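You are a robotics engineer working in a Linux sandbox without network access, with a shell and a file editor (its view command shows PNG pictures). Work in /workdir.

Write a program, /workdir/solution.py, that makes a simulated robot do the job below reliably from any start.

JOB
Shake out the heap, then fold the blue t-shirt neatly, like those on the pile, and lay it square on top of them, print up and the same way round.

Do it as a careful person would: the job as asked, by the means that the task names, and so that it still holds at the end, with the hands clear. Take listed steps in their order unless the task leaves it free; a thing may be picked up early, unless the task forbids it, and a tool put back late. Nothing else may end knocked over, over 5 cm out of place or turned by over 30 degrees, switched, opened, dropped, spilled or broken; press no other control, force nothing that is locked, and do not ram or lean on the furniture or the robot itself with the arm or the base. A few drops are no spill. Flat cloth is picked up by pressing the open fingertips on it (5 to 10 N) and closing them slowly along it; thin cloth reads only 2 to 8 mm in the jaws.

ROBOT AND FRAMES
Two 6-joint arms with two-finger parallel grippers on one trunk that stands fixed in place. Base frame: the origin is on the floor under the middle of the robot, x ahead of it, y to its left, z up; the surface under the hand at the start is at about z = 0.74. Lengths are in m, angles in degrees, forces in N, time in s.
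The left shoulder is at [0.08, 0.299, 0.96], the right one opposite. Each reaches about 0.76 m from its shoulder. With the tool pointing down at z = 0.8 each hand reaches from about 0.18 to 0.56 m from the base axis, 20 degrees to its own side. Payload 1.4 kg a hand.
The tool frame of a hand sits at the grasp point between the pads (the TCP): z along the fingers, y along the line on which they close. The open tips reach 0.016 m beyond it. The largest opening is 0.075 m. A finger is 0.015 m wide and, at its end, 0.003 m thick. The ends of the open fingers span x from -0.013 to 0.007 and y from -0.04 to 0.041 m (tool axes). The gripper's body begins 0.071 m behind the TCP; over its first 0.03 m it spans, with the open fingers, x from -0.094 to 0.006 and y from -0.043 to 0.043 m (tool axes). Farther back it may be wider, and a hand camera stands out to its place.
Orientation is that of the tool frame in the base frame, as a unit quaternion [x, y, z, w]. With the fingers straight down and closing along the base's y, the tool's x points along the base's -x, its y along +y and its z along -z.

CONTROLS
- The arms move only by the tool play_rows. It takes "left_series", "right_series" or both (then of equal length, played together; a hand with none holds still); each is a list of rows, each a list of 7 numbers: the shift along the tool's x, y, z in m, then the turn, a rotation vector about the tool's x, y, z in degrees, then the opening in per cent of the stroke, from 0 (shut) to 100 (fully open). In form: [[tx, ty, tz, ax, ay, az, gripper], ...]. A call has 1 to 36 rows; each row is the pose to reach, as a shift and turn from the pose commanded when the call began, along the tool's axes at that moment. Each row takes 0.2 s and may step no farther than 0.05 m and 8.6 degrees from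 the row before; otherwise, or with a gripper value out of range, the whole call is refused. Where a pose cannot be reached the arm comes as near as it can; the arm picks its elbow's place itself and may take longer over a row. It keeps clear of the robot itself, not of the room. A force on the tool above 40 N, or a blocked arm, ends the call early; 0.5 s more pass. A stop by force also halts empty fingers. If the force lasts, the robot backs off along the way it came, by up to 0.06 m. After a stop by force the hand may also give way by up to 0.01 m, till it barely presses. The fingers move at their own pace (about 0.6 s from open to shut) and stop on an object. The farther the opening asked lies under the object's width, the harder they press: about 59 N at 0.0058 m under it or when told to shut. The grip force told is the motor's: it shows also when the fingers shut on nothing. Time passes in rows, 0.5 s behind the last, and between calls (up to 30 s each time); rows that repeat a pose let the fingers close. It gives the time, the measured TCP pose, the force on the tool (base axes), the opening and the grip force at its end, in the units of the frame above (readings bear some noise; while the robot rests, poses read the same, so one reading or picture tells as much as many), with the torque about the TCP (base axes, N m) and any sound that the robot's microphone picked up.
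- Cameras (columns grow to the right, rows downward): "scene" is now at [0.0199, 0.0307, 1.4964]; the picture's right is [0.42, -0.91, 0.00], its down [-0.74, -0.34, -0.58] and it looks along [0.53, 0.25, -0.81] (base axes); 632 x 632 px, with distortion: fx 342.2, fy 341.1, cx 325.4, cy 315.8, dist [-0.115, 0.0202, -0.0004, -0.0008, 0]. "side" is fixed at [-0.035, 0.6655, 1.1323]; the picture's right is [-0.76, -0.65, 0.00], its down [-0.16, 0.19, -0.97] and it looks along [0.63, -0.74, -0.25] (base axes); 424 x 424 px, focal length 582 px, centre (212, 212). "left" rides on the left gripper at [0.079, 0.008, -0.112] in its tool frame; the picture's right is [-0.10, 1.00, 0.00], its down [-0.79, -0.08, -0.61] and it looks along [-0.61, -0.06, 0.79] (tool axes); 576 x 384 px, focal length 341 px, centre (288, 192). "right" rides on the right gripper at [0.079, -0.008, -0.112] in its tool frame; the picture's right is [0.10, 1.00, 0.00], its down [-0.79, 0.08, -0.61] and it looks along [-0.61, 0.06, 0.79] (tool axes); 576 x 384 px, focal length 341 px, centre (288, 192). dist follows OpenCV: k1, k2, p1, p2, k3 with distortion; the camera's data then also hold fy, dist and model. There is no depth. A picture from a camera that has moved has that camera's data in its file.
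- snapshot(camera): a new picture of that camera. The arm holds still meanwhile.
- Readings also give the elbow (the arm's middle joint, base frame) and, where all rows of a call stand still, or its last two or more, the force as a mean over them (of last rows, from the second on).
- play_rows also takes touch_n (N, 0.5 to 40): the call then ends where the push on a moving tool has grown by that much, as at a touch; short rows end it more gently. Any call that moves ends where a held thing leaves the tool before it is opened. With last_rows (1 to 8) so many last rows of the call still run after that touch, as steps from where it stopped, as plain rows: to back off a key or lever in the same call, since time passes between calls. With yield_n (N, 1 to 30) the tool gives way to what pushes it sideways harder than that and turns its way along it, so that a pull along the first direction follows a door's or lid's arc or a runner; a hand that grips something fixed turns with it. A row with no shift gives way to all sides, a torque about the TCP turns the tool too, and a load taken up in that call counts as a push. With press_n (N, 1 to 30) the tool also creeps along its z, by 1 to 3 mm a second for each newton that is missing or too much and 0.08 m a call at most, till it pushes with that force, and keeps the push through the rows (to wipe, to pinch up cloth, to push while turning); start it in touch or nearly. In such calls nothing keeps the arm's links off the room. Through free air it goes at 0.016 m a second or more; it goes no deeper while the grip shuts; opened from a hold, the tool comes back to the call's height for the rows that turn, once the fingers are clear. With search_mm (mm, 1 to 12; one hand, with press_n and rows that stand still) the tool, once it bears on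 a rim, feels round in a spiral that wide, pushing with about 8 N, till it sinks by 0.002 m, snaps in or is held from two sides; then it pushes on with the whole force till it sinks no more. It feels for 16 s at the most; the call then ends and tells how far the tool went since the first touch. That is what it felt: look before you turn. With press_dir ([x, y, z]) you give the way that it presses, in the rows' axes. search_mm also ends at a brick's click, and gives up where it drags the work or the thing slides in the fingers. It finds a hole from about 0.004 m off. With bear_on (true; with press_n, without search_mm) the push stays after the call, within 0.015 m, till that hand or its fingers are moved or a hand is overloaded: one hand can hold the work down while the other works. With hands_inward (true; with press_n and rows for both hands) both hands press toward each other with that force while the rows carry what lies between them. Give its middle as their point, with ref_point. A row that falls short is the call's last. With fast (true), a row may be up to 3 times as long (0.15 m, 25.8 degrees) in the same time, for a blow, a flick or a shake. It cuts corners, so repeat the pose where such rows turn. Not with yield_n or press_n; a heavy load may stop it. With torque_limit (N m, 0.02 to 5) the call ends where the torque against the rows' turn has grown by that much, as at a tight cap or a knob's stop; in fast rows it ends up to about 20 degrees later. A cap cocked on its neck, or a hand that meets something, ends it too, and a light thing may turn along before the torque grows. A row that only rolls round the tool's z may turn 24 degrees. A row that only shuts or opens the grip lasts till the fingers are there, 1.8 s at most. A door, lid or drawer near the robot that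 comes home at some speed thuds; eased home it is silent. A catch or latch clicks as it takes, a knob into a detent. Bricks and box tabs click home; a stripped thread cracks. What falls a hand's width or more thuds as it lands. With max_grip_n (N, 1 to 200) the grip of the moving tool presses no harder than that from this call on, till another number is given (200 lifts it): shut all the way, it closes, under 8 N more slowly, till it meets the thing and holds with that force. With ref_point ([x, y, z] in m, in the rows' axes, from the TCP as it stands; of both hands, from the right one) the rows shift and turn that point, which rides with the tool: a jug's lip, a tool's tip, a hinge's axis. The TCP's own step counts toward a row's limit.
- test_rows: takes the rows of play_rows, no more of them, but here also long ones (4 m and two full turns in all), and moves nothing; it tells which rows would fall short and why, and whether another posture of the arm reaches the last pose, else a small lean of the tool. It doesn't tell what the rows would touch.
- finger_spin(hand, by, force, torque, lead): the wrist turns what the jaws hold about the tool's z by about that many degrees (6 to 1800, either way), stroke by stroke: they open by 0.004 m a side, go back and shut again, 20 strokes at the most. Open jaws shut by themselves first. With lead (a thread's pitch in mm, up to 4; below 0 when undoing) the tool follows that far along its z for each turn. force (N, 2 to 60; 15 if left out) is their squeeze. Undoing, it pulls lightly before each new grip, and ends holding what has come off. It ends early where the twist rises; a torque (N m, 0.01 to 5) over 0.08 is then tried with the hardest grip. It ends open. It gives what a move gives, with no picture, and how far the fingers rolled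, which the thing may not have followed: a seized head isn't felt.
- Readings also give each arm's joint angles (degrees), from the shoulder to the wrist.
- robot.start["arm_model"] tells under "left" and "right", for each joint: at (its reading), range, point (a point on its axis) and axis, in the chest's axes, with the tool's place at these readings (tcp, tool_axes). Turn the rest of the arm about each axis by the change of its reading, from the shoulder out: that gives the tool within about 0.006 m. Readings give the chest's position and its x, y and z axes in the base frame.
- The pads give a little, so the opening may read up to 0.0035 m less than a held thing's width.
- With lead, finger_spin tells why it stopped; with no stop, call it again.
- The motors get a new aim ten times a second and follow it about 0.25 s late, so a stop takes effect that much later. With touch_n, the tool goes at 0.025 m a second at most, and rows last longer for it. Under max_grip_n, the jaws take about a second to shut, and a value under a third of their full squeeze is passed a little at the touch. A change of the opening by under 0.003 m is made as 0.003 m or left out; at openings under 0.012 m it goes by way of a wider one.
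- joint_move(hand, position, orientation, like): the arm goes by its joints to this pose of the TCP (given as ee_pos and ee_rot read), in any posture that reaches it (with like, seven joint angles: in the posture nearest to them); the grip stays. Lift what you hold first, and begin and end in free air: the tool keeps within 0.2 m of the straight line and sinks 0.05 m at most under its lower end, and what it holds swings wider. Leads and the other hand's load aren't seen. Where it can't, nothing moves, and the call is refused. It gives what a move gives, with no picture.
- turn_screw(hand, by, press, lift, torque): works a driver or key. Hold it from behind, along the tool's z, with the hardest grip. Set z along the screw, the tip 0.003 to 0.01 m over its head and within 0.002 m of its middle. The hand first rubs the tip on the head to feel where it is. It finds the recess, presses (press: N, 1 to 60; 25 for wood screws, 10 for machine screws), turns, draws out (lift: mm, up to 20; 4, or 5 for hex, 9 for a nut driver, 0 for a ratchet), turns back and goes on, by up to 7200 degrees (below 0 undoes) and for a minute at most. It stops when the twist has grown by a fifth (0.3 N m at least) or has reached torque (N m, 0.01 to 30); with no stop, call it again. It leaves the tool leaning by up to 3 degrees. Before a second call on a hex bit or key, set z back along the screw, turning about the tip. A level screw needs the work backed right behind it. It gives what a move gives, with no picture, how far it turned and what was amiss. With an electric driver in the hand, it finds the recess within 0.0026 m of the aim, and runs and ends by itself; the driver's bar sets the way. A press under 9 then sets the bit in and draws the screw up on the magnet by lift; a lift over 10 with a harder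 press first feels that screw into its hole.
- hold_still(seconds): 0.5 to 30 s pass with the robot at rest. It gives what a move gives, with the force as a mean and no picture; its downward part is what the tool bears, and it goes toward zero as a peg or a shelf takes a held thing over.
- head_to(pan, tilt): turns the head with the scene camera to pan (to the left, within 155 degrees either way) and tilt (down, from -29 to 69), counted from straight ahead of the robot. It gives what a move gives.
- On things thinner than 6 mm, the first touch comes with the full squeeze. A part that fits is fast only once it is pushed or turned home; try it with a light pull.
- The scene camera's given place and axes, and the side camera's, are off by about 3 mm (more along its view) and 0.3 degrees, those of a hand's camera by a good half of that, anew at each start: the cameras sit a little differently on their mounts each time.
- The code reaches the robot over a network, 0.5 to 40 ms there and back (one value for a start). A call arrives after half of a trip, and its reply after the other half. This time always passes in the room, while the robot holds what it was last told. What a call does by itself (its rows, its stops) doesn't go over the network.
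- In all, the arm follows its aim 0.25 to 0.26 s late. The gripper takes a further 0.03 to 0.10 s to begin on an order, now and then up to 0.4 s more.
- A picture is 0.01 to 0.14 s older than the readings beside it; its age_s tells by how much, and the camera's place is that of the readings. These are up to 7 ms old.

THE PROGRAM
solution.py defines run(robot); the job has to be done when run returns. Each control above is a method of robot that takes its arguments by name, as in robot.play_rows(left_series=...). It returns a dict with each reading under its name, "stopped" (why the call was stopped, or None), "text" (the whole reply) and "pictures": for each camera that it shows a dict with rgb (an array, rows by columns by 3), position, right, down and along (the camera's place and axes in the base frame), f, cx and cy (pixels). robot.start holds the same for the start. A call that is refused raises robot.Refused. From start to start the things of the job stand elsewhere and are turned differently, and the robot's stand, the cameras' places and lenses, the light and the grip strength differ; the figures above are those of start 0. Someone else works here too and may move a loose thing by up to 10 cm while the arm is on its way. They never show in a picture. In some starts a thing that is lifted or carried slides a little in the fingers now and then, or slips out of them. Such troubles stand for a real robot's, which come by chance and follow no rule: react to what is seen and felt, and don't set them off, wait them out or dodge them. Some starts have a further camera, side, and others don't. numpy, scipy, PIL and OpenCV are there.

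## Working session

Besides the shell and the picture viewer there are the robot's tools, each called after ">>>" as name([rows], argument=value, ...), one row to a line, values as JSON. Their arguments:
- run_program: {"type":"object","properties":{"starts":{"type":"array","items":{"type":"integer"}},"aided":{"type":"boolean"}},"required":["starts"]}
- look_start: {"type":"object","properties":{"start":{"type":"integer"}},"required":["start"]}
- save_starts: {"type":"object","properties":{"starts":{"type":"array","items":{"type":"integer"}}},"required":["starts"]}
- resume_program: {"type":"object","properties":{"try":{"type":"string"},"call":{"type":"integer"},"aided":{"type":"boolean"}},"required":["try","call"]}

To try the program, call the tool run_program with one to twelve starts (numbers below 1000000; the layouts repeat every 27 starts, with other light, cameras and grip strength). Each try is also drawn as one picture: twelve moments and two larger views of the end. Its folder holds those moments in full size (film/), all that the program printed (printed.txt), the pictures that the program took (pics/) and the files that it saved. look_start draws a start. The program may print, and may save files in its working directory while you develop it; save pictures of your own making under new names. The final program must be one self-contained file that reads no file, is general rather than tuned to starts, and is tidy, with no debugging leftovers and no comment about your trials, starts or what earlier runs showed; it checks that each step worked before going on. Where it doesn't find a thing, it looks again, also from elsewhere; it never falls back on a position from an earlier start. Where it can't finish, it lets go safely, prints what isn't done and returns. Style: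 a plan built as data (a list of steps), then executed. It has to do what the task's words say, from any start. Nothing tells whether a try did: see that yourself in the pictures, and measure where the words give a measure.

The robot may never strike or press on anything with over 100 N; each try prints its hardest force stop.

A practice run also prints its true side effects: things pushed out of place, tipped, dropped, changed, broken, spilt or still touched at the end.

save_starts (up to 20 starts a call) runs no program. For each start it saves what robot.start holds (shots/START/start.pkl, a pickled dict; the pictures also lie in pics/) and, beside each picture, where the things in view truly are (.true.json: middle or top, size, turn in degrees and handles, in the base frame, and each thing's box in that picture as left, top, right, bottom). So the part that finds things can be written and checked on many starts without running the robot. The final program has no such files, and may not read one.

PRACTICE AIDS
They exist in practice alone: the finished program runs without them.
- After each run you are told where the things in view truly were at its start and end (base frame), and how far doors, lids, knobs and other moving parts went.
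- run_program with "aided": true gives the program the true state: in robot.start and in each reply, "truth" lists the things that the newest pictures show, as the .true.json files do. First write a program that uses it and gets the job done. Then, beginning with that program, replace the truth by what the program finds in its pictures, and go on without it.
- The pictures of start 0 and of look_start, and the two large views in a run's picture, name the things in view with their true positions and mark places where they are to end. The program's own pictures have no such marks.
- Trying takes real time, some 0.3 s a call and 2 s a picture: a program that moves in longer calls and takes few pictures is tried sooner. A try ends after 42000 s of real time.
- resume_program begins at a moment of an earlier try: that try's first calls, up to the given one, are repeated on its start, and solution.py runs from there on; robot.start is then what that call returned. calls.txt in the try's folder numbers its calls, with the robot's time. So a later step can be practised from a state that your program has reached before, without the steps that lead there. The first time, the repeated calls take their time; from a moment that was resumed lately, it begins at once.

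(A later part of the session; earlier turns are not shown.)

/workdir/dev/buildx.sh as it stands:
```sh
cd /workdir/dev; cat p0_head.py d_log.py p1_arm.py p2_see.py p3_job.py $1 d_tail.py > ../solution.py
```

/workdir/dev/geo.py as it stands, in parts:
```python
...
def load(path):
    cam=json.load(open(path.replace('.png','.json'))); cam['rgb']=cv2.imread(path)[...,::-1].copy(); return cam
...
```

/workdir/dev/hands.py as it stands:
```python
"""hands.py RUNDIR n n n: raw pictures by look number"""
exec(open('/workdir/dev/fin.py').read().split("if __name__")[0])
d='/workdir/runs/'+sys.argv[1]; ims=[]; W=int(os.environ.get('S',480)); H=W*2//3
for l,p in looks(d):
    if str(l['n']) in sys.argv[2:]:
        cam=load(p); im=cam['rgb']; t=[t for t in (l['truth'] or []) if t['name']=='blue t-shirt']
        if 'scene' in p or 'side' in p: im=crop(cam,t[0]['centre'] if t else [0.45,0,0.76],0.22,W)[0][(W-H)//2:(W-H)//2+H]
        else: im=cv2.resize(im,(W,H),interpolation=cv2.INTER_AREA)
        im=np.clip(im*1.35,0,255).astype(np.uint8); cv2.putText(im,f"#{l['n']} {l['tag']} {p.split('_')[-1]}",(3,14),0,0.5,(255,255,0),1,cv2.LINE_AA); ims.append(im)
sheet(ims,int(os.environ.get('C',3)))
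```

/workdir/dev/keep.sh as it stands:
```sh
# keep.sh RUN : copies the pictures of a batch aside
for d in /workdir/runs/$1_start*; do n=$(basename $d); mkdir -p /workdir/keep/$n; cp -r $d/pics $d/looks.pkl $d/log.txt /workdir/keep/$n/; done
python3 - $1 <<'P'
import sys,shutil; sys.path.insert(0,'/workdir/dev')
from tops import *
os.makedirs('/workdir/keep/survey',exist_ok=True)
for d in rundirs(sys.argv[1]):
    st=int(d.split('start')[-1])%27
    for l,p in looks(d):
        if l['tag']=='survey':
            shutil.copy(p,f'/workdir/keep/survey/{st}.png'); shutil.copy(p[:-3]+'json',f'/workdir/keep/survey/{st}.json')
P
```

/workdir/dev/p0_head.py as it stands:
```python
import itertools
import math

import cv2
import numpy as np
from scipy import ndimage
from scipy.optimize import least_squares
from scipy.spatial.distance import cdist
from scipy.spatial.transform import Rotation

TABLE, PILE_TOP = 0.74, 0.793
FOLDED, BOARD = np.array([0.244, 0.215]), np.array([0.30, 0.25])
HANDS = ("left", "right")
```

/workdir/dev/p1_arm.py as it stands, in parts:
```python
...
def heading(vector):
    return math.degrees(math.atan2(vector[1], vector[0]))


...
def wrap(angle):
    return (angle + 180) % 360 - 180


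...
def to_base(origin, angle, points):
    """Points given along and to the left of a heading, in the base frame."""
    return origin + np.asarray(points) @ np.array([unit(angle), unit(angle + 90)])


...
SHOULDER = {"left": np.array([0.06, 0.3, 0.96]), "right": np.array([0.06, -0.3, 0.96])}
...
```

```bash
cd /workdir && sh dev/buildx.sh d_exp2.py && tail -12 solution.py | head -4 && grep -n "^SCOOP_BANK" solution.py; sed -n 105,114p runs/024_start0/calls.txt | cut -c1-120; grep -n "#59\|#60\|#61" runs/024_start0/log.txt | cut -c1-100
```

```text
                log("  TROUBLE", t)
            arms.play({hand: [(arms.shifted(hand, up=0.05, back=0.02), 60)]})
            if hand in arms.unsure: arms.anchor(hand)
    return 8
644:SCOOP_BANK, ALL_LAYERS, SIDE = 65, 0.004, {"left": 1, "right": -1}
105 165.4 s snapshot
106 168.1 s play_rows
107 168.2 s snapshot
108 169.7 s play_rows
109 171.8 s play_rows
110 171.8 s snapshot
111 174.5 s play_rows
112 176.3 s play_rows
113 176.3 s snapshot
114 176.3 s snapshot
141:  #59 t=171.8 real=423 rows=5
143:  #60 LOOK packet {'centre': [0.416, 0.121, 0.753], 'top_z': 0.781, 'own_corners': [[0.55, 0.132
145:  #61 t=174.5 real=426 rows=7
```

>>> resume_program(try="024_start0", call=110, aided=true)

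```text
start 0: the program ran to its end; ended at 226 s after 59 calls; force stops 0; side effects: none; picture: runs/026_start0/film.png
truly, at the start (base frame, m): blue t-shirt middle [0.52, 0.261, 0.775], its own corners (two of the hem, then the upper outer ends) [[0.525, 0.341, 0.742], [0.543, 0.266, 0.741], [0.422, 0.244, 0.741], [0.593, 0.322, 0.743]], the middle of its top edge [0.467, 0.17, 0.741], 17% lying open; folded blue t-shirt middle [0.491, -0.302, 0.783], turned -86.0 degrees; folded blue t-shirt middle [0.485, -0.297, 0.762], turned -89.0 degrees
truly, at the end (base frame, m): blue t-shirt middle [0.484, -0.293, 0.807], its own corners (two of the hem, then the upper outer ends) [[0.612, -0.257, 0.798], [0.587, -0.32, 0.808], [0.459, -0.315, 0.798], [0.467, -0.318, 0.806]], the middle of its top edge [0.604, -0.303, 0.802], 28% lying open; folded blue t-shirt middle [0.491, -0.3, 0.783], turned -85.0 degrees; folded blue t-shirt middle [0.484, -0.295, 0.762], turned -88.0 degrees; shirt board middle [0.481, -0.301, 0.746], turned -87.0 degrees
```

```bash
cd /workdir && sh dev/keep.sh 026; grep -v "LOOK pinched" runs/026_start0/log.txt | cut -c1-250; S=400 C=4 python3 dev/all.py 026 "packet,hanging,hanging:side,placed held,final,final:side" 0
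```

```text
STEP find the table and the pile t 171.8
  #1 joint_move 172.6
  #2 joint_move 173.3
  #4 LOOK survey {'centre': [0.416, 0.121, 0.753], 'top_z': 0.781, 'own_corners': [[0.55, 0.132, 0.752], [0.508, 0.075, 0.754], [0.401, 0.108, 0.744], [0.416, 0.087, 0.76]], 'lies_open': 0.28, 'neck': [0.53, 0.09, 0.748]}
  station 0.31600000000000006 -0.07199999999999984 88.0 [0.041 0.06  0.078 0.089 0.15  0.129 0.052 0.332 0.076 0.353 0.095 0.036 0.411 0.073 0.42  0.057 0.349 0.09  0.476]
  station 0.3880000000000001 0.4160000000000006 -56.0 [0.029 0.029 0.096 0.189 0.06  0.124 0.18  0.022 0.494 0.035 0.071]
  station 0.41200000000000014 0.3280000000000005 -76.0 [0.05  0.11  0.072 0.059 0.042 0.033 0.019 0.103 0.032 0.436 0.015 0.332 0.35  0.017]
  pile (array([ 0.491, -0.309]), 4.330293445939843)
  #5 LOOK packet {'centre': [0.416, 0.121, 0.753], 'top_z': 0.781, 'own_corners': [[0.55, 0.132, 0.752], [0.508, 0.075, 0.754], [0.401, 0.108, 0.744], [0.416, 0.087, 0.76]], 'lies_open': 0.28, 'neck': [0.53, 0.09, 0.748]}
  packet [0.426 0.118] -17.5 [0.233 0.222]
  #6 t=176.7 real=457 rows=6
      l [0.549 0.27  0.85 ] y-18 t30 b-55 err=[ 8 14 -7] F=[-4 -3 -1] w=44.7
  #7 t=178.5 real=458 rows=6
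      l [0.549 0.27  0.746] y-18 t30 b-55 err=[ 4  2 22] F=[-5  0  6] w=44.4
BANK 56 left contact 0.7681021794140886 [-18.012 -54.929 149.213]
  #9 t=179.8 real=460 rows=4
      l [0.533 0.221 0.764] y-18 t22 b-55 err=[5 0 9] F=[0 0 1] w=44.7
  slid [-20.037 -55.118 154.777]
  #10 t=180.8 real=460 rows=2
      l [0.531 0.237 0.825] y-18 t22 b-55 err=[ -4  -6 -15] F=[-2 -1 -3] w=44.7
  #11 t=181.5 real=461 rows=1
      l [0.549 0.27  0.85 ] y-18 t32 b-65 err=[ -6   2 -17] F=[ 6  5 -2] w=44.7
  #12 t=183.3 real=462 rows=6
      l [0.549 0.27  0.746] y-18 t28 b-65 err=[ 6  5 25] F=[-10  -4   6] w=44.4
BANK 63 left contact 0.7713150257937877 [-14.894 -67.25  152.435]
  #14 t=184.6 real=463 rows=4
      l [0.533 0.221 0.767] y-18 t26 b-65 err=[ 7 12  5] F=[8 9 0] w=44.4
  slid [-20.396 -65.381 149.306]
  #15 t=185.7 real=464 rows=2
      l [0.53  0.239 0.825] y-18 t26 b-65 err=[ -4  -7 -10] F=[ 0 -2 -2] w=44.7
  #16 t=186.6 real=465 rows=1
      l [0.549 0.27  0.85 ] y-18 t34 b-70 err=[ -5   2 -15] F=[ 9  6 -4] w=44.7
  #17 t=188.4 real=466 rows=6
      l [0.549 0.27  0.746] y-18 t28 b-65 err=[ 5  2 25] F=[-9 -4  6] w=44.4
BANK 70 left contact 0.771323147188624 [-16.549 -68.225 150.716]
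  #19 t=189.8 real=467 rows=4
      l [0.533 0.221 0.767] y-18 t28 b-70 err=[ 5 13  5] F=[ 7  8 -1] w=44.4
  slid [-20.704 -70.601 147.359]
  #20 t=190.7 real=468 rows=2
      l [0.529 0.239 0.823] y-18 t28 b-70 err=[ -2  -5 -14] F=[ 0 -2 -2] w=44.7
  #21 t=191.4 real=469 rows=1
      l [0.549 0.27  0.85 ] y-18 t36 b-75 err=[ -8  -1 -19] F=[ 7  6 -3] w=44.7
  #22 t=193.2 real=470 rows=6
      l [0.549 0.27  0.746] y-18 t28 b-65 err=[10  3 25] F=[-10  -6   7] w=44.4
BANK 77 left contact 0.771460456077351 [-20.982 -67.208 146.018]
  #24 t=194.9 real=471 rows=5
      l [0.533 0.221 0.767] y-18 t28 b-75 err=[ 2 -2 11] F=[-6 -3  3] w=44.7
  slid [-20.582 -75.286 148.866]
  #25 t=195.8 real=473 rows=2
      l [0.529 0.24  0.822] y-18 t28 b-75 err=[ -1  -4 -17] F=[ 0  1 -3] w=44.7
STEP lay it on the pile t 195.8
  #26 t=197.9 real=474 rows=7
      l [0.17  0.55  0.965] y60 t5 b0 err=[12 -1  0] F=[-2 -5 -4] w=38.7
  #27 LOOK packet {'centre': [0.416, 0.121, 0.753], 'top_z': 0.781, 'own_corners': [[0.55, 0.132, 0.752], [0.508, 0.075, 0.754], [0.401, 0.108, 0.744], [0.416, 0.087, 0.76]], 'lies_open': 0.28, 'neck': [0.53, 0.09, 0.748]}
  packet [0.426 0.118] -17.5 [0.233 0.222]
  #28 t=200.1 real=477 rows=7
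      l [0.527 0.202 0.85 ] y-18 t24 b-65 err=[11  5 -7] F=[-2 -2 -1] w=44.7
      r [ 0.462 -0.004  0.85 ] y-18 t4 b65 err=[ -8 -11 -12] F=[-2  2  1] w=45.1
  #29 t=201.8 real=478 rows=6
      l [0.531 0.213 0.742] y-18 t22 b-65 err=[-1 -2 28] F=[-11  -4   8] w=44.2
      r [ 0.459 -0.016  0.742] y-18 t4 b65 err=[-6  2 27] F=[-9 -8 15] w=44.7
  #32 t=203.2 real=485 rows=4
      l [0.519 0.175 0.766] y-18 t20 b-65 err=[ 6 14  5] F=[5 6 0] w=44.7
      r [0.471 0.022 0.765] y-18 t4 b65 err=[-2  0 10] F=[-5 -2  4] w=45.1
  #35 t=205.4 real=512 rows=5
      l [0.516 0.167 0.742] y-18 t20 b-65 err=[ 6  1 16] F=[-4  0  3] w=5.5
      r [0.473 0.03  0.741] y-18 t4 b65 err=[ 4  0 18] F=[-4 -2  7] w=3.5
  THIN ['right']
  #38 t=207.1 real=532 rows=5
      r [ 0.452 -0.037  0.801] y-18 t4 b65 err=[ 9  1 -5] F=[ 4  2 -3] w=29.7
  #39 t=208.6 real=548 rows=5
      r [ 0.459 -0.016  0.742] y-18 t4 b65 err=[-2 -3 27] F=[-8 -8 12] w=44.2
  #41 t=210.0 real=564 rows=4
      r [0.474 0.034 0.765] y-18 t4 b65 err=[ 1  1 12] F=[-6 -4  4] w=44.4
  #43 t=212.3 real=593 rows=5
      r [0.477 0.041 0.741] y-18 t4 b65 err=[ 5  0 18] F=[-3 -3  5] w=4.0
  held {'left': array([0.076, 0.077]), 'right': array([ 0.076, -0.057])} 0.07141520166989547
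  #45 t=214.7 real=620 rows=9
      l [0.407 0.205 1.016] y-18 t22 b-65 err=[ 5 -2 -8] F=[5 4 2] w=5.5
      r [0.367 0.077 1.016] y-18 t4 b65 err=[ 1 -1 -6] F=[-1 -1 -3] w=4.0
  #46 LOOK hanging {'centre': [0.367, 0.145, 0.923], 'top_z': 1.014, 'own_corners': [[0.441, 0.16, 0.971], [0.395, 0.098, 0.993], [0.374, 0.134, 0.893], [0.345, 0.116, 0.914]], 'lies_open': 0.13, 'neck': [0.417, 0.111, 0.987]}
  #47 LOOK hanging {'centre': [0.368, 0.145, 0.922], 'top_z': 1.014, 'own_corners': [[0.441, 0.16, 0.971], [0.395, 0.098, 0.992], [0.375, 0.135, 0.892], [0.346, 0.116, 0.913]], 'lies_open': 0.12, 'neck': [0.417, 0.111, 0.986]}
  #48 t=217.9 real=661 rows=13
      l [ 0.352 -0.243  1.016] y4 t4 b-65 err=[-7  7  0] F=[-6  7 -2] w=5.5
      r [ 0.361 -0.376  1.016] y4 t42 b65 err=[-2  2 -6] F=[ 1 -4  0] w=4.0
  #49 LOOK hanging {'centre': [0.333, -0.297, 0.938], 'top_z': 1.029, 'own_corners': [[0.385, -0.277, 0.986], [0.381, -0.331, 1.018], [0.357, -0.306, 0.901], [0.33, -0.321, 0.92]], 'lies_open': 0.11, 'neck': [0.39, -0.312, 1.009]}
  #50 LOOK hanging {'centre': [0.334, -0.297, 0.938], 'top_z': 1.029, 'own_corners': [[0.386, -0.278, 0.986], [0.381, -0.331, 1.018], [0.358, -0.306, 0.901], [0.331, -0.321, 0.92]], 'lies_open': 0.11, 'neck': [0.39, -0.312, 1.009]}
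  #51 t=221.1 real=701 rows=13
      l [ 0.559 -0.227  0.811] y4 t32 b-65 err=[-7  4  3] F=[-4  6  3] w=5.5
      r [ 0.569 -0.36   0.811] y4 t32 b65 err=[-10  -2   1] F=[-9  7  2] w=4.0
  #52 t=221.8 real=710 rows=1
      l [ 0.566 -0.231  0.811] y4 t32 b-65 err=[ 0  1 13] F=[-10   9   3] w=5.5
      r [ 0.579 -0.358  0.811] y4 t32 b65 err=[-4 -4  5] F=[-10   7   2] w=4.0
  #53 LOOK placed held {'centre': [0.485, -0.295, 0.81], 'top_z': 0.847, 'own_corners': [[0.614, -0.257, 0.802], [0.587, -0.318, 0.808], [0.46, -0.316, 0.797], [0.467, -0.318, 0.806]], 'lies_open': 0.26, 'neck': [0.606, -0.303, 0.801]}
  #54 LOOK placed held {'centre': [0.485, -0.295, 0.81], 'top_z': 0.847, 'own_corners': [[0.614, -0.256, 0.802], [0.588, -0.317, 0.808], [0.46, -0.316, 0.797], [0.467, -0.318, 0.806]], 'lies_open': 0.25, 'neck': [0.607, -0.303, 0.801]}
  #55 LOOK placed held {'centre': [0.485, -0.295, 0.81], 'top_z': 0.847, 'own_corners': [[0.614, -0.256, 0.802], [0.588, -0.317, 0.808], [0.46, -0.316, 0.797], [0.467, -0.318, 0.806]], 'lies_open': 0.26, 'neck': [0.607, -0.303, 0.801]}
  #56 t=223.7 real=732 rows=6
      l [ 0.56  -0.161  0.871] y4 t32 b-65 err=[  2  -3 -12] F=[ 8 -7 -3] w=30.6
      r [ 0.584 -0.428  0.871] y4 t38 b65 err=[ 1 -1  3] F=[-8  7  1] w=29.9
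  #57 t=226.2 real=737 rows=9
      l [0.17  0.55  0.965] y60 t5 b0 err=[ 1 -1 -1] F=[-3 -7 -4] w=36.5
      r [ 0.17  -0.55   0.965] y-60 t5 b0 err=[ 4  1 -6] F=[ 0  3 -4] w=36.1
  #58 LOOK final {'centre': [0.484, -0.293, 0.807], 'top_z': 0.833, 'own_corners': [[0.612, -0.257, 0.798], [0.587, -0.32, 0.808], [0.459, -0.315, 0.798], [0.467, -0.318, 0.806]], 'lies_open': 0.28, 'neck': [0.604, -0.303, 0.802]}
  #59 LOOK final {'centre': [0.484, -0.293, 0.807], 'top_z': 0.833, 'own_corners': [[0.612, -0.257, 0.798], [0.587, -0.32, 0.808], [0.459, -0.315, 0.798], [0.467, -0.318, 0.806]], 'lies_open': 0.28, 'neck': [0.604, -0.303, 0.802]}
END 226.2
```

View /workdir/tmp/a.jpg

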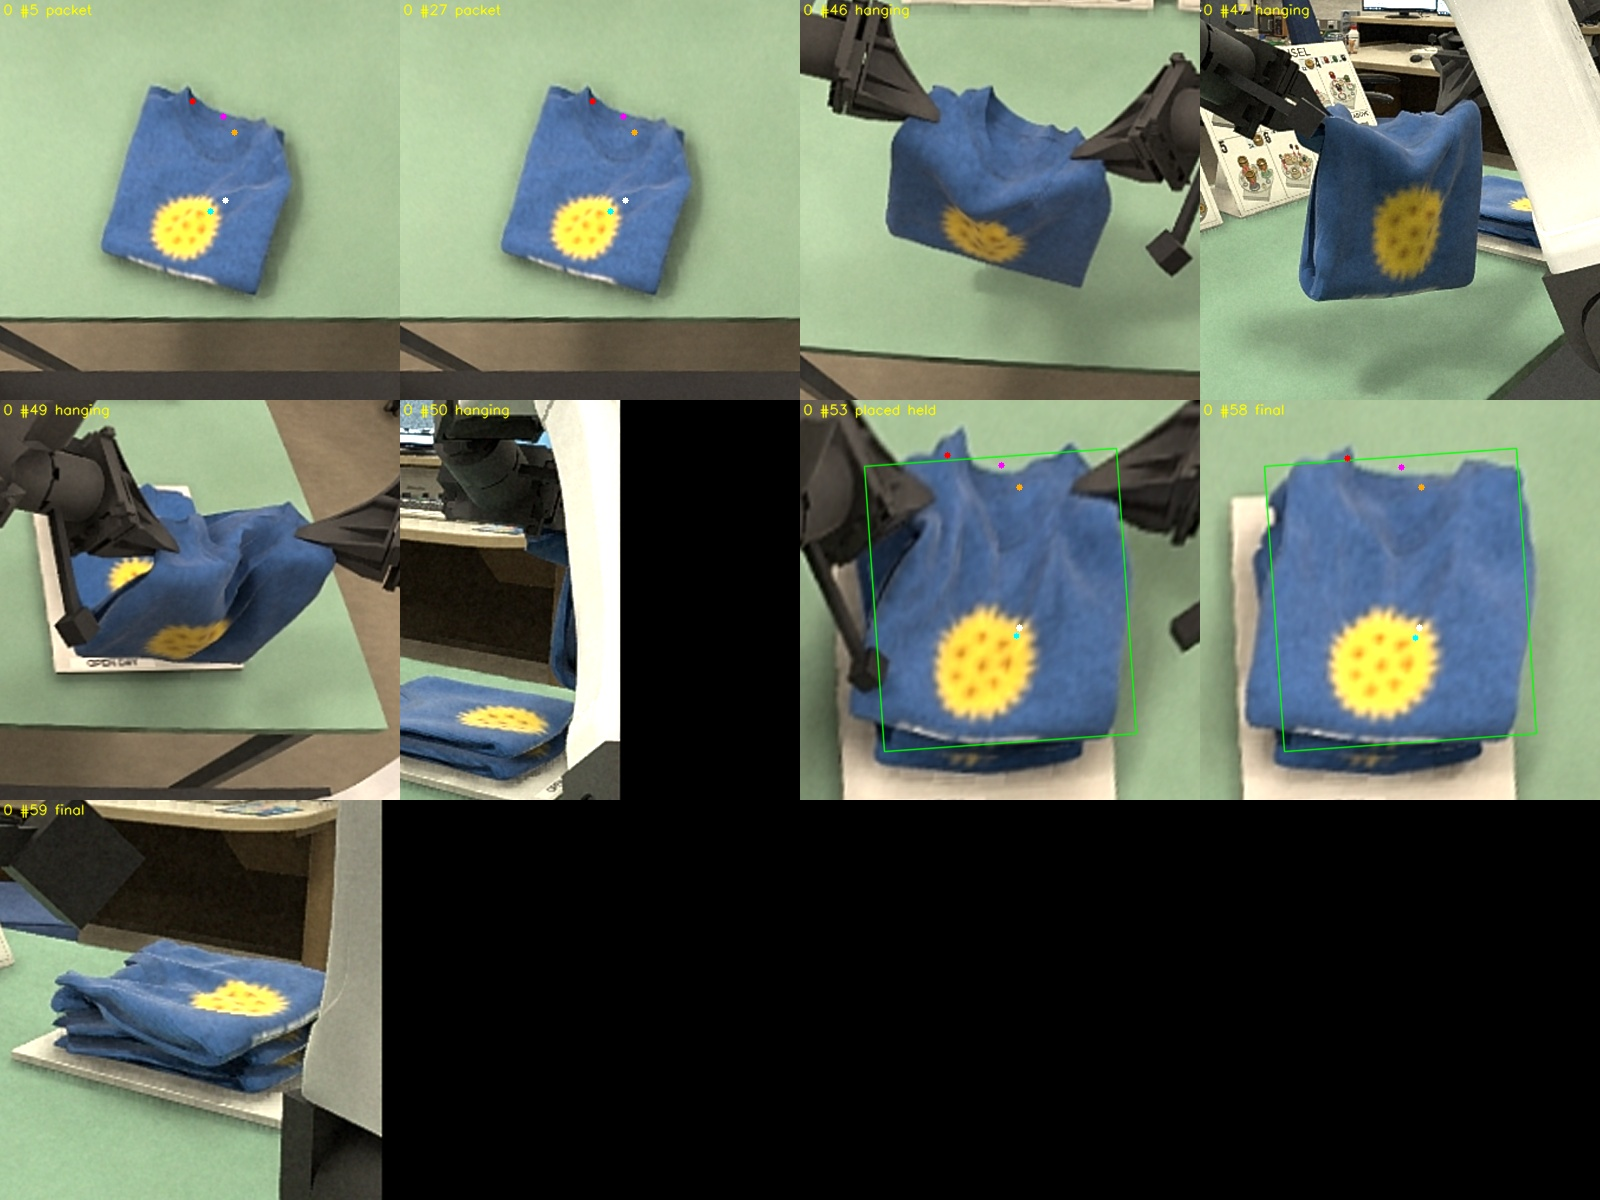

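View /workdir/runs/026_start0/film.png

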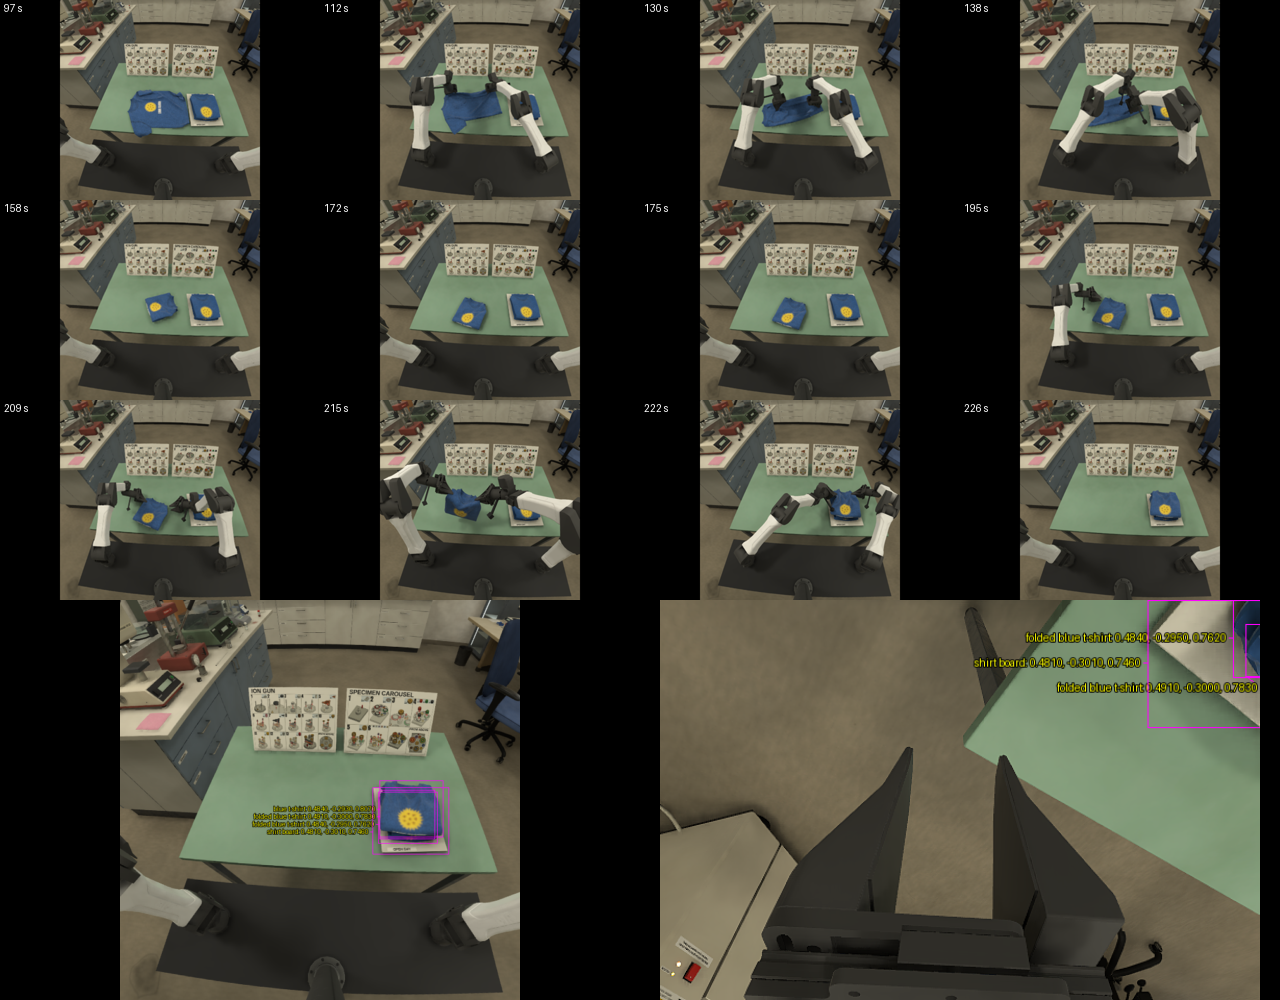

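```bash
cd /workdir && S=420 C=4 python3 dev/hands.py 026_start0 30 31 33 34 36 37 40 42 44 54 55 13; ls runs/026_start0/film
```

```text
00_97s.png
01_112s.png
02_130s.png
03_138s.png
04_158s.png
05_172s.png
06_175s.png
07_195s.png
08_209s.png
09_215s.png
10_222s.png
11_226s.png
```

View /workdir/tmp/a.jpg

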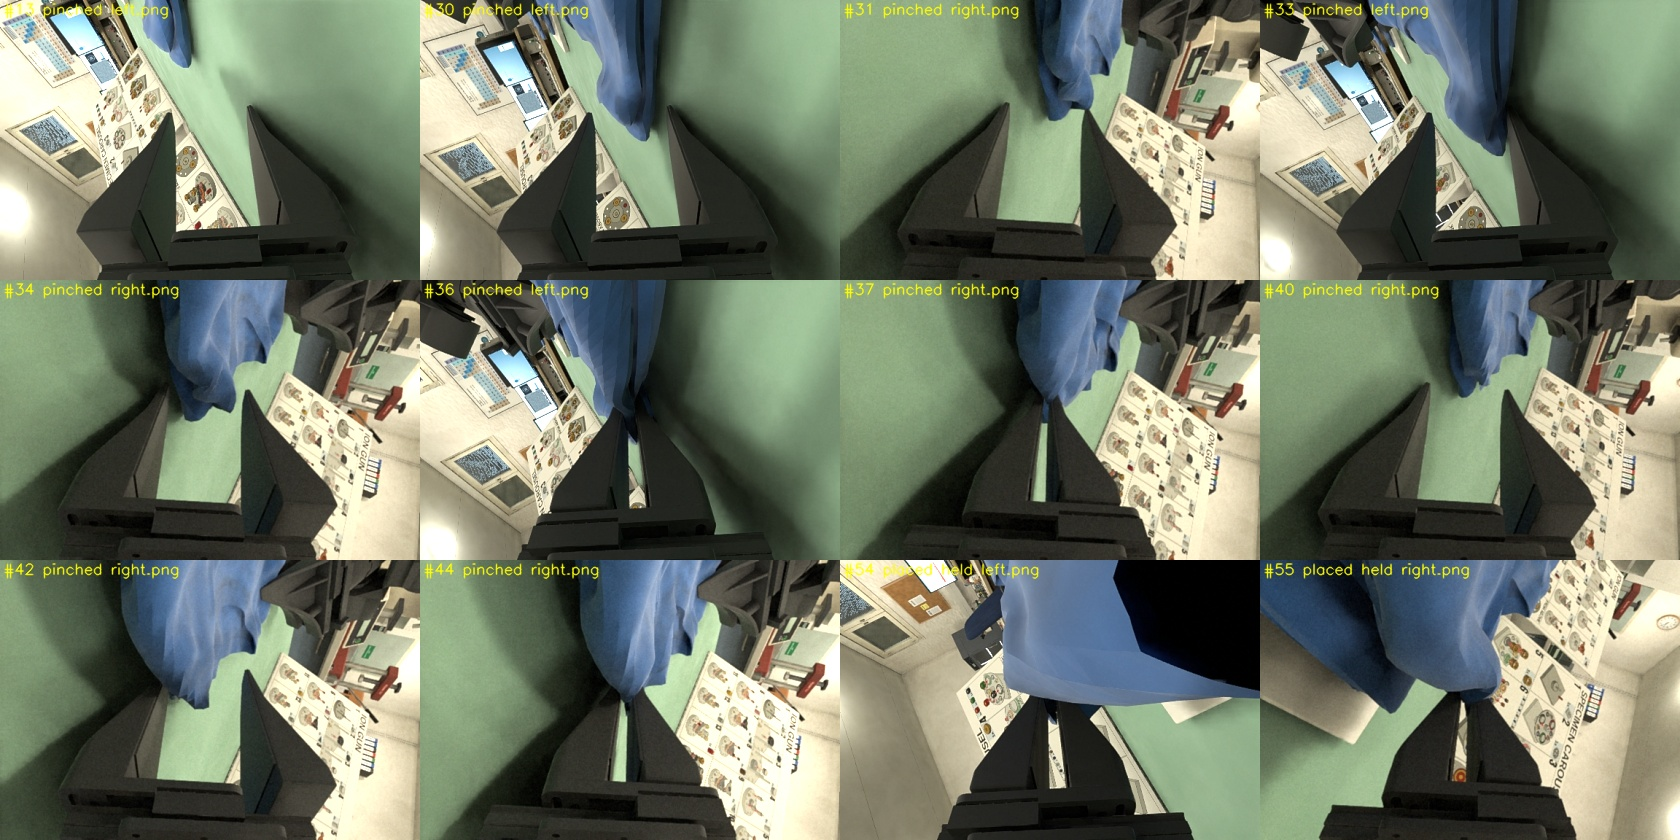

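```bash
cd /workdir && cat > tmp/r1.py <<'E'
import pickle,numpy as np
exec(open('dev/p0_head.py').read()); log=print; exec(open('dev/p1_arm.py').read())
np.set_printoptions(precision=3,suppress=True,linewidth=200)
P=pickle.load(open('dev/piles.pkl','rb'))
for k in sorted(P):
    c,a=P[k][:2]
    out=[]
    for h,s in zip(HANDS,(1,-1)):
        p=to_base(np.array(c),a,(0.067,0.07*s)); d=p-SHOULDER[h][:2]
        out+=[f"{h[0]} r={np.linalg.norm(d):.3f} radial-collar={wrap(heading(d)-a):4.0f}"]
    print(k,np.array(c),round(a),*out)
E
python3 tmp/r1.py; cat dev/mock2.py | head -60
```

```text
0 [ 0.491 -0.302] 4 l r=0.722 radial-collar= -51 r r=0.507 radial-collar= -12
1 [ 0.435 -0.306] -14 l r=0.718 radial-collar= -36 r r=0.433 radial-collar=   2
2 [ 0.433 -0.323] -23 l r=0.745 radial-collar= -29 r r=0.423 radial-collar=   7
3 [ 0.489 -0.269] 11 l r=0.685 radial-collar= -56 r r=0.509 radial-collar= -14
4 [ 0.392 -0.326] -1 l r=0.686 radial-collar= -53 r r=0.409 radial-collar= -13
5 [ 0.4  -0.28] -2 l r=0.656 radial-collar= -49 r r=0.408 radial-collar=  -5
6 [ 0.441 -0.328] -19 l r=0.748 radial-collar= -32 r r=0.437 radial-collar=   4
7 [ 0.476 -0.274] 11 l r=0.680 radial-collar= -57 r r=0.496 radial-collar= -14
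8 [ 0.705 -0.126] 34 l r=0.740 radial-collar= -60 r r=0.755 radial-collar= -22
9 [ 0.409 -0.284] -8 l r=0.675 radial-collar= -43 r r=0.410 radial-collar=  -1
10 [ 0.401 -0.295] -4 l r=0.672 radial-collar= -48 r r=0.409 radial-collar=  -6
11 [ 0.44  -0.289] 9 l r=0.670 radial-collar= -58 r r=0.460 radial-collar= -15
12 [ 0.468 -0.272] 14 l r=0.668 radial-collar= -61 r r=0.491 radial-collar= -17
13 [ 0.728 -0.138] 45 l r=0.748 radial-collar= -72 r r=0.781 radial-collar= -33
14 [ 0.394 -0.287] 0 l r=0.654 radial-collar= -52 r r=0.405 radial-collar=  -8
15 [ 0.73  -0.143] 59 l r=0.733 radial-collar= -87 r r=0.785 radial-collar= -46
16 [ 0.498 -0.261] 26 l r=0.662 radial-collar= -71 r r=0.529 radial-collar= -25
17 [ 0.472 -0.29 ] 12 l r=0.687 radial-collar= -60 r r=0.494 radial-collar= -17
18 [ 0.397 -0.284] 0 l r=0.654 radial-collar= -52 r r=0.408 radial-collar=  -8
19 [ 0.465 -0.294] 1 l r=0.704 radial-collar= -49 r r=0.477 radial-collar=  -9
20 [ 0.437 -0.294] -3 l r=0.692 radial-collar= -47 r r=0.445 radial-collar=  -6
21 [ 0.437 -0.292] 20 l r=0.653 radial-collar= -70 r r=0.465 radial-collar= -24
22 [ 0.443 -0.306] 0 l r=0.700 radial-collar= -50 r r=0.456 radial-collar= -10
23 [ 0.723 -0.091] 37 l r=0.736 radial-collar= -61 r r=0.783 radial-collar= -23
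24 [ 0.45  -0.296] -2 l r=0.700 radial-collar= -47 r r=0.460 radial-collar=  -7
26 [ 0.439 -0.287] 14 l r=0.660 radial-collar= -64 r r=0.463 radial-collar= -19
"""Kinematic stand-in with synthetic pictures: runs every step of the plan."""
import sys,pickle,glob,json,os,numpy as np,cv2,time
from scipy.spatial.transform import Rotation as Rot
sys.path.insert(0,'/workdir/dev')
def loadcam(p):
    cam=json.load(open(p.replace('.png','.json'))); cam={k:(np.array(v) if isinstance(v,list) else v) for k,v in cam.items()}; cam['rgb']=cv2.imread(p)[...,::-1].copy(); return cam
class Mock:
    class Refused(Exception): pass
    def __init__(s,start,pic):
        s.start=pickle.load(open(f'/workdir/shots/{start}/start.pkl','rb')); s.r={k:v for k,v in s.start.items() if k!='pictures'}; s.pic=pic; s.r['stopped']=None; s.r['text']=''
    def play_rows(s,fast=False,**kw):
        n=0
        for h in ('left','right'):
            rows=kw.get(h+'_series')
            if not rows: continue
            assert 1<=len(rows)<=36; n=len(rows); prev=np.zeros(7); k=3 if fast else 1
            for r in rows:
                r=np.array(r); assert np.linalg.norm(r[:3]-prev[:3])<=0.05*k,(r,prev)
                a=np.degrees((Rot.from_rotvec(prev[3:6],degrees=True).inv()*Rot.from_rotvec(r[3:6],degrees=True)).magnitude()); assert a<=8.6*k,(a,r,prev); prev=r
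            R=Rot.from_quat(s.r[h+'_ee_rot']); s.r[h+'_ee_pos']=list(np.array(s.r[h+'_ee_pos'])+R.apply(r[:3])); s.r[h+'_ee_rot']=list((R*Rot.from_rotvec(r[3:6],degrees=True)).as_quat())
            s.r[h+'_gripper_width']=max(0.006,r[6]*0.00075)
        s.r['time']=round(s.r['time']+0.2*n+0.6,1)
        return dict(s.r,pictures={})
    def joint_move(s,hand,position,orientation):
        s.r[hand+'_ee_pos']=position; s.r[hand+'_ee_rot']=orientation; return dict(s.r,pictures={})
    def head_to(s,**kw): return dict(s.r,pictures={})
    def hold_still(s,**kw): return dict(s.r,pictures={})
    def snapshot(s,camera):
        if camera=='side': raise s.Refused()
        return dict(s.r,pictures={camera:loadcam(s.pic)})
if __name__=='__main__':
    src=open('/workdir/solution.py').read()
    os.makedirs('/workdir/tmp/mock',exist_ok=True); os.chdir('/workdir/tmp/mock')
    if os.path.exists('log.txt'): os.remove('log.txt')
    g={}; exec(compile(src,'/workdir/solution.py','exec'),g)
    class Fake:
        def __init__(s,st):
            GRID=g['GRID']; t=[t for f in glob.glob(f'/workdir/shots/{st}/pics/*.true.json') for t in json.load(open(f))['things'] if t['name']=='folded blue t-shirt' and t['centre'][2]>0.775]
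            s.pile=(np.array(t[0]['centre'][:2]),(t[0]['yaw']+90+90)%180-90) if t else (np.array([0.725,-0.13]),45.)
            rot=st in (8,13,15,23,25)
            s.top=((GRID.sum(-1)>0.31)&(GRID.sum(-1)<1.15)&(GRID[...,0]>0.18)) if rot else ((GRID[...,0]>(0.26 if s.pile[0][0]>0.46 else 0.21))&(GRID[...,0]<0.8)&(abs(GRID[...,1]-0.03)<0.55))
            s.top_depth=g['Shape'](s.top).depth
            s.free=g['Shape'](s.top&~np.all(np.abs(g['to_local'](*s.pile,GRID)+[0.008,0])<g['BOARD']/2+0.004,axis=-1))
        def find_pile(s,cam): return s.pile
    RealTable=g['Table']
    for st in map(int,sys.argv[1].split(',')):
        pic=f'/workdir/keep/survey/{st}.png'
        g['Table']=RealTable if os.path.exists(pic) else (lambda cam:Fake(st))
        if not os.path.exists(pic): pic=f'/workdir/shots/{st}/pics/000_scene.png'
        g['LOG']['limit']=1e9
        job=g['Job'](g['Counting'](Mock(st,pic)))
        def synth(poly,frame,up=True):
            m=np.zeros(g['CELLS'],np.uint8); P=((frame.at(np.array(poly))-g['CORNER'])/g['CELL'])[:,::-1].round().astype(np.int32); cv2.fillPoly(m,[P],1)
            sh=g['Shape'](m>0); sh.sun=frame.at(g['SUN']) if up else None; sh.sun_area=0.006*up; sh.marks={}; g['reading_error']=lambda *a:np.zeros(6); job.table.shirt=lambda cam,z=0,b=0:sh; return sh
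        half=[g[k] for k in ('BACK_NECK','COLLAR','SEAM','CUFF_TOP','CUFF_LOW','ARMPIT','HEM')]
        full=half+[(a,-b) for a,b in half[::-1]]
        DEV=[]
        orig=job.arms.resolved
        def spy(w):
            p,gap=orig(w)
```

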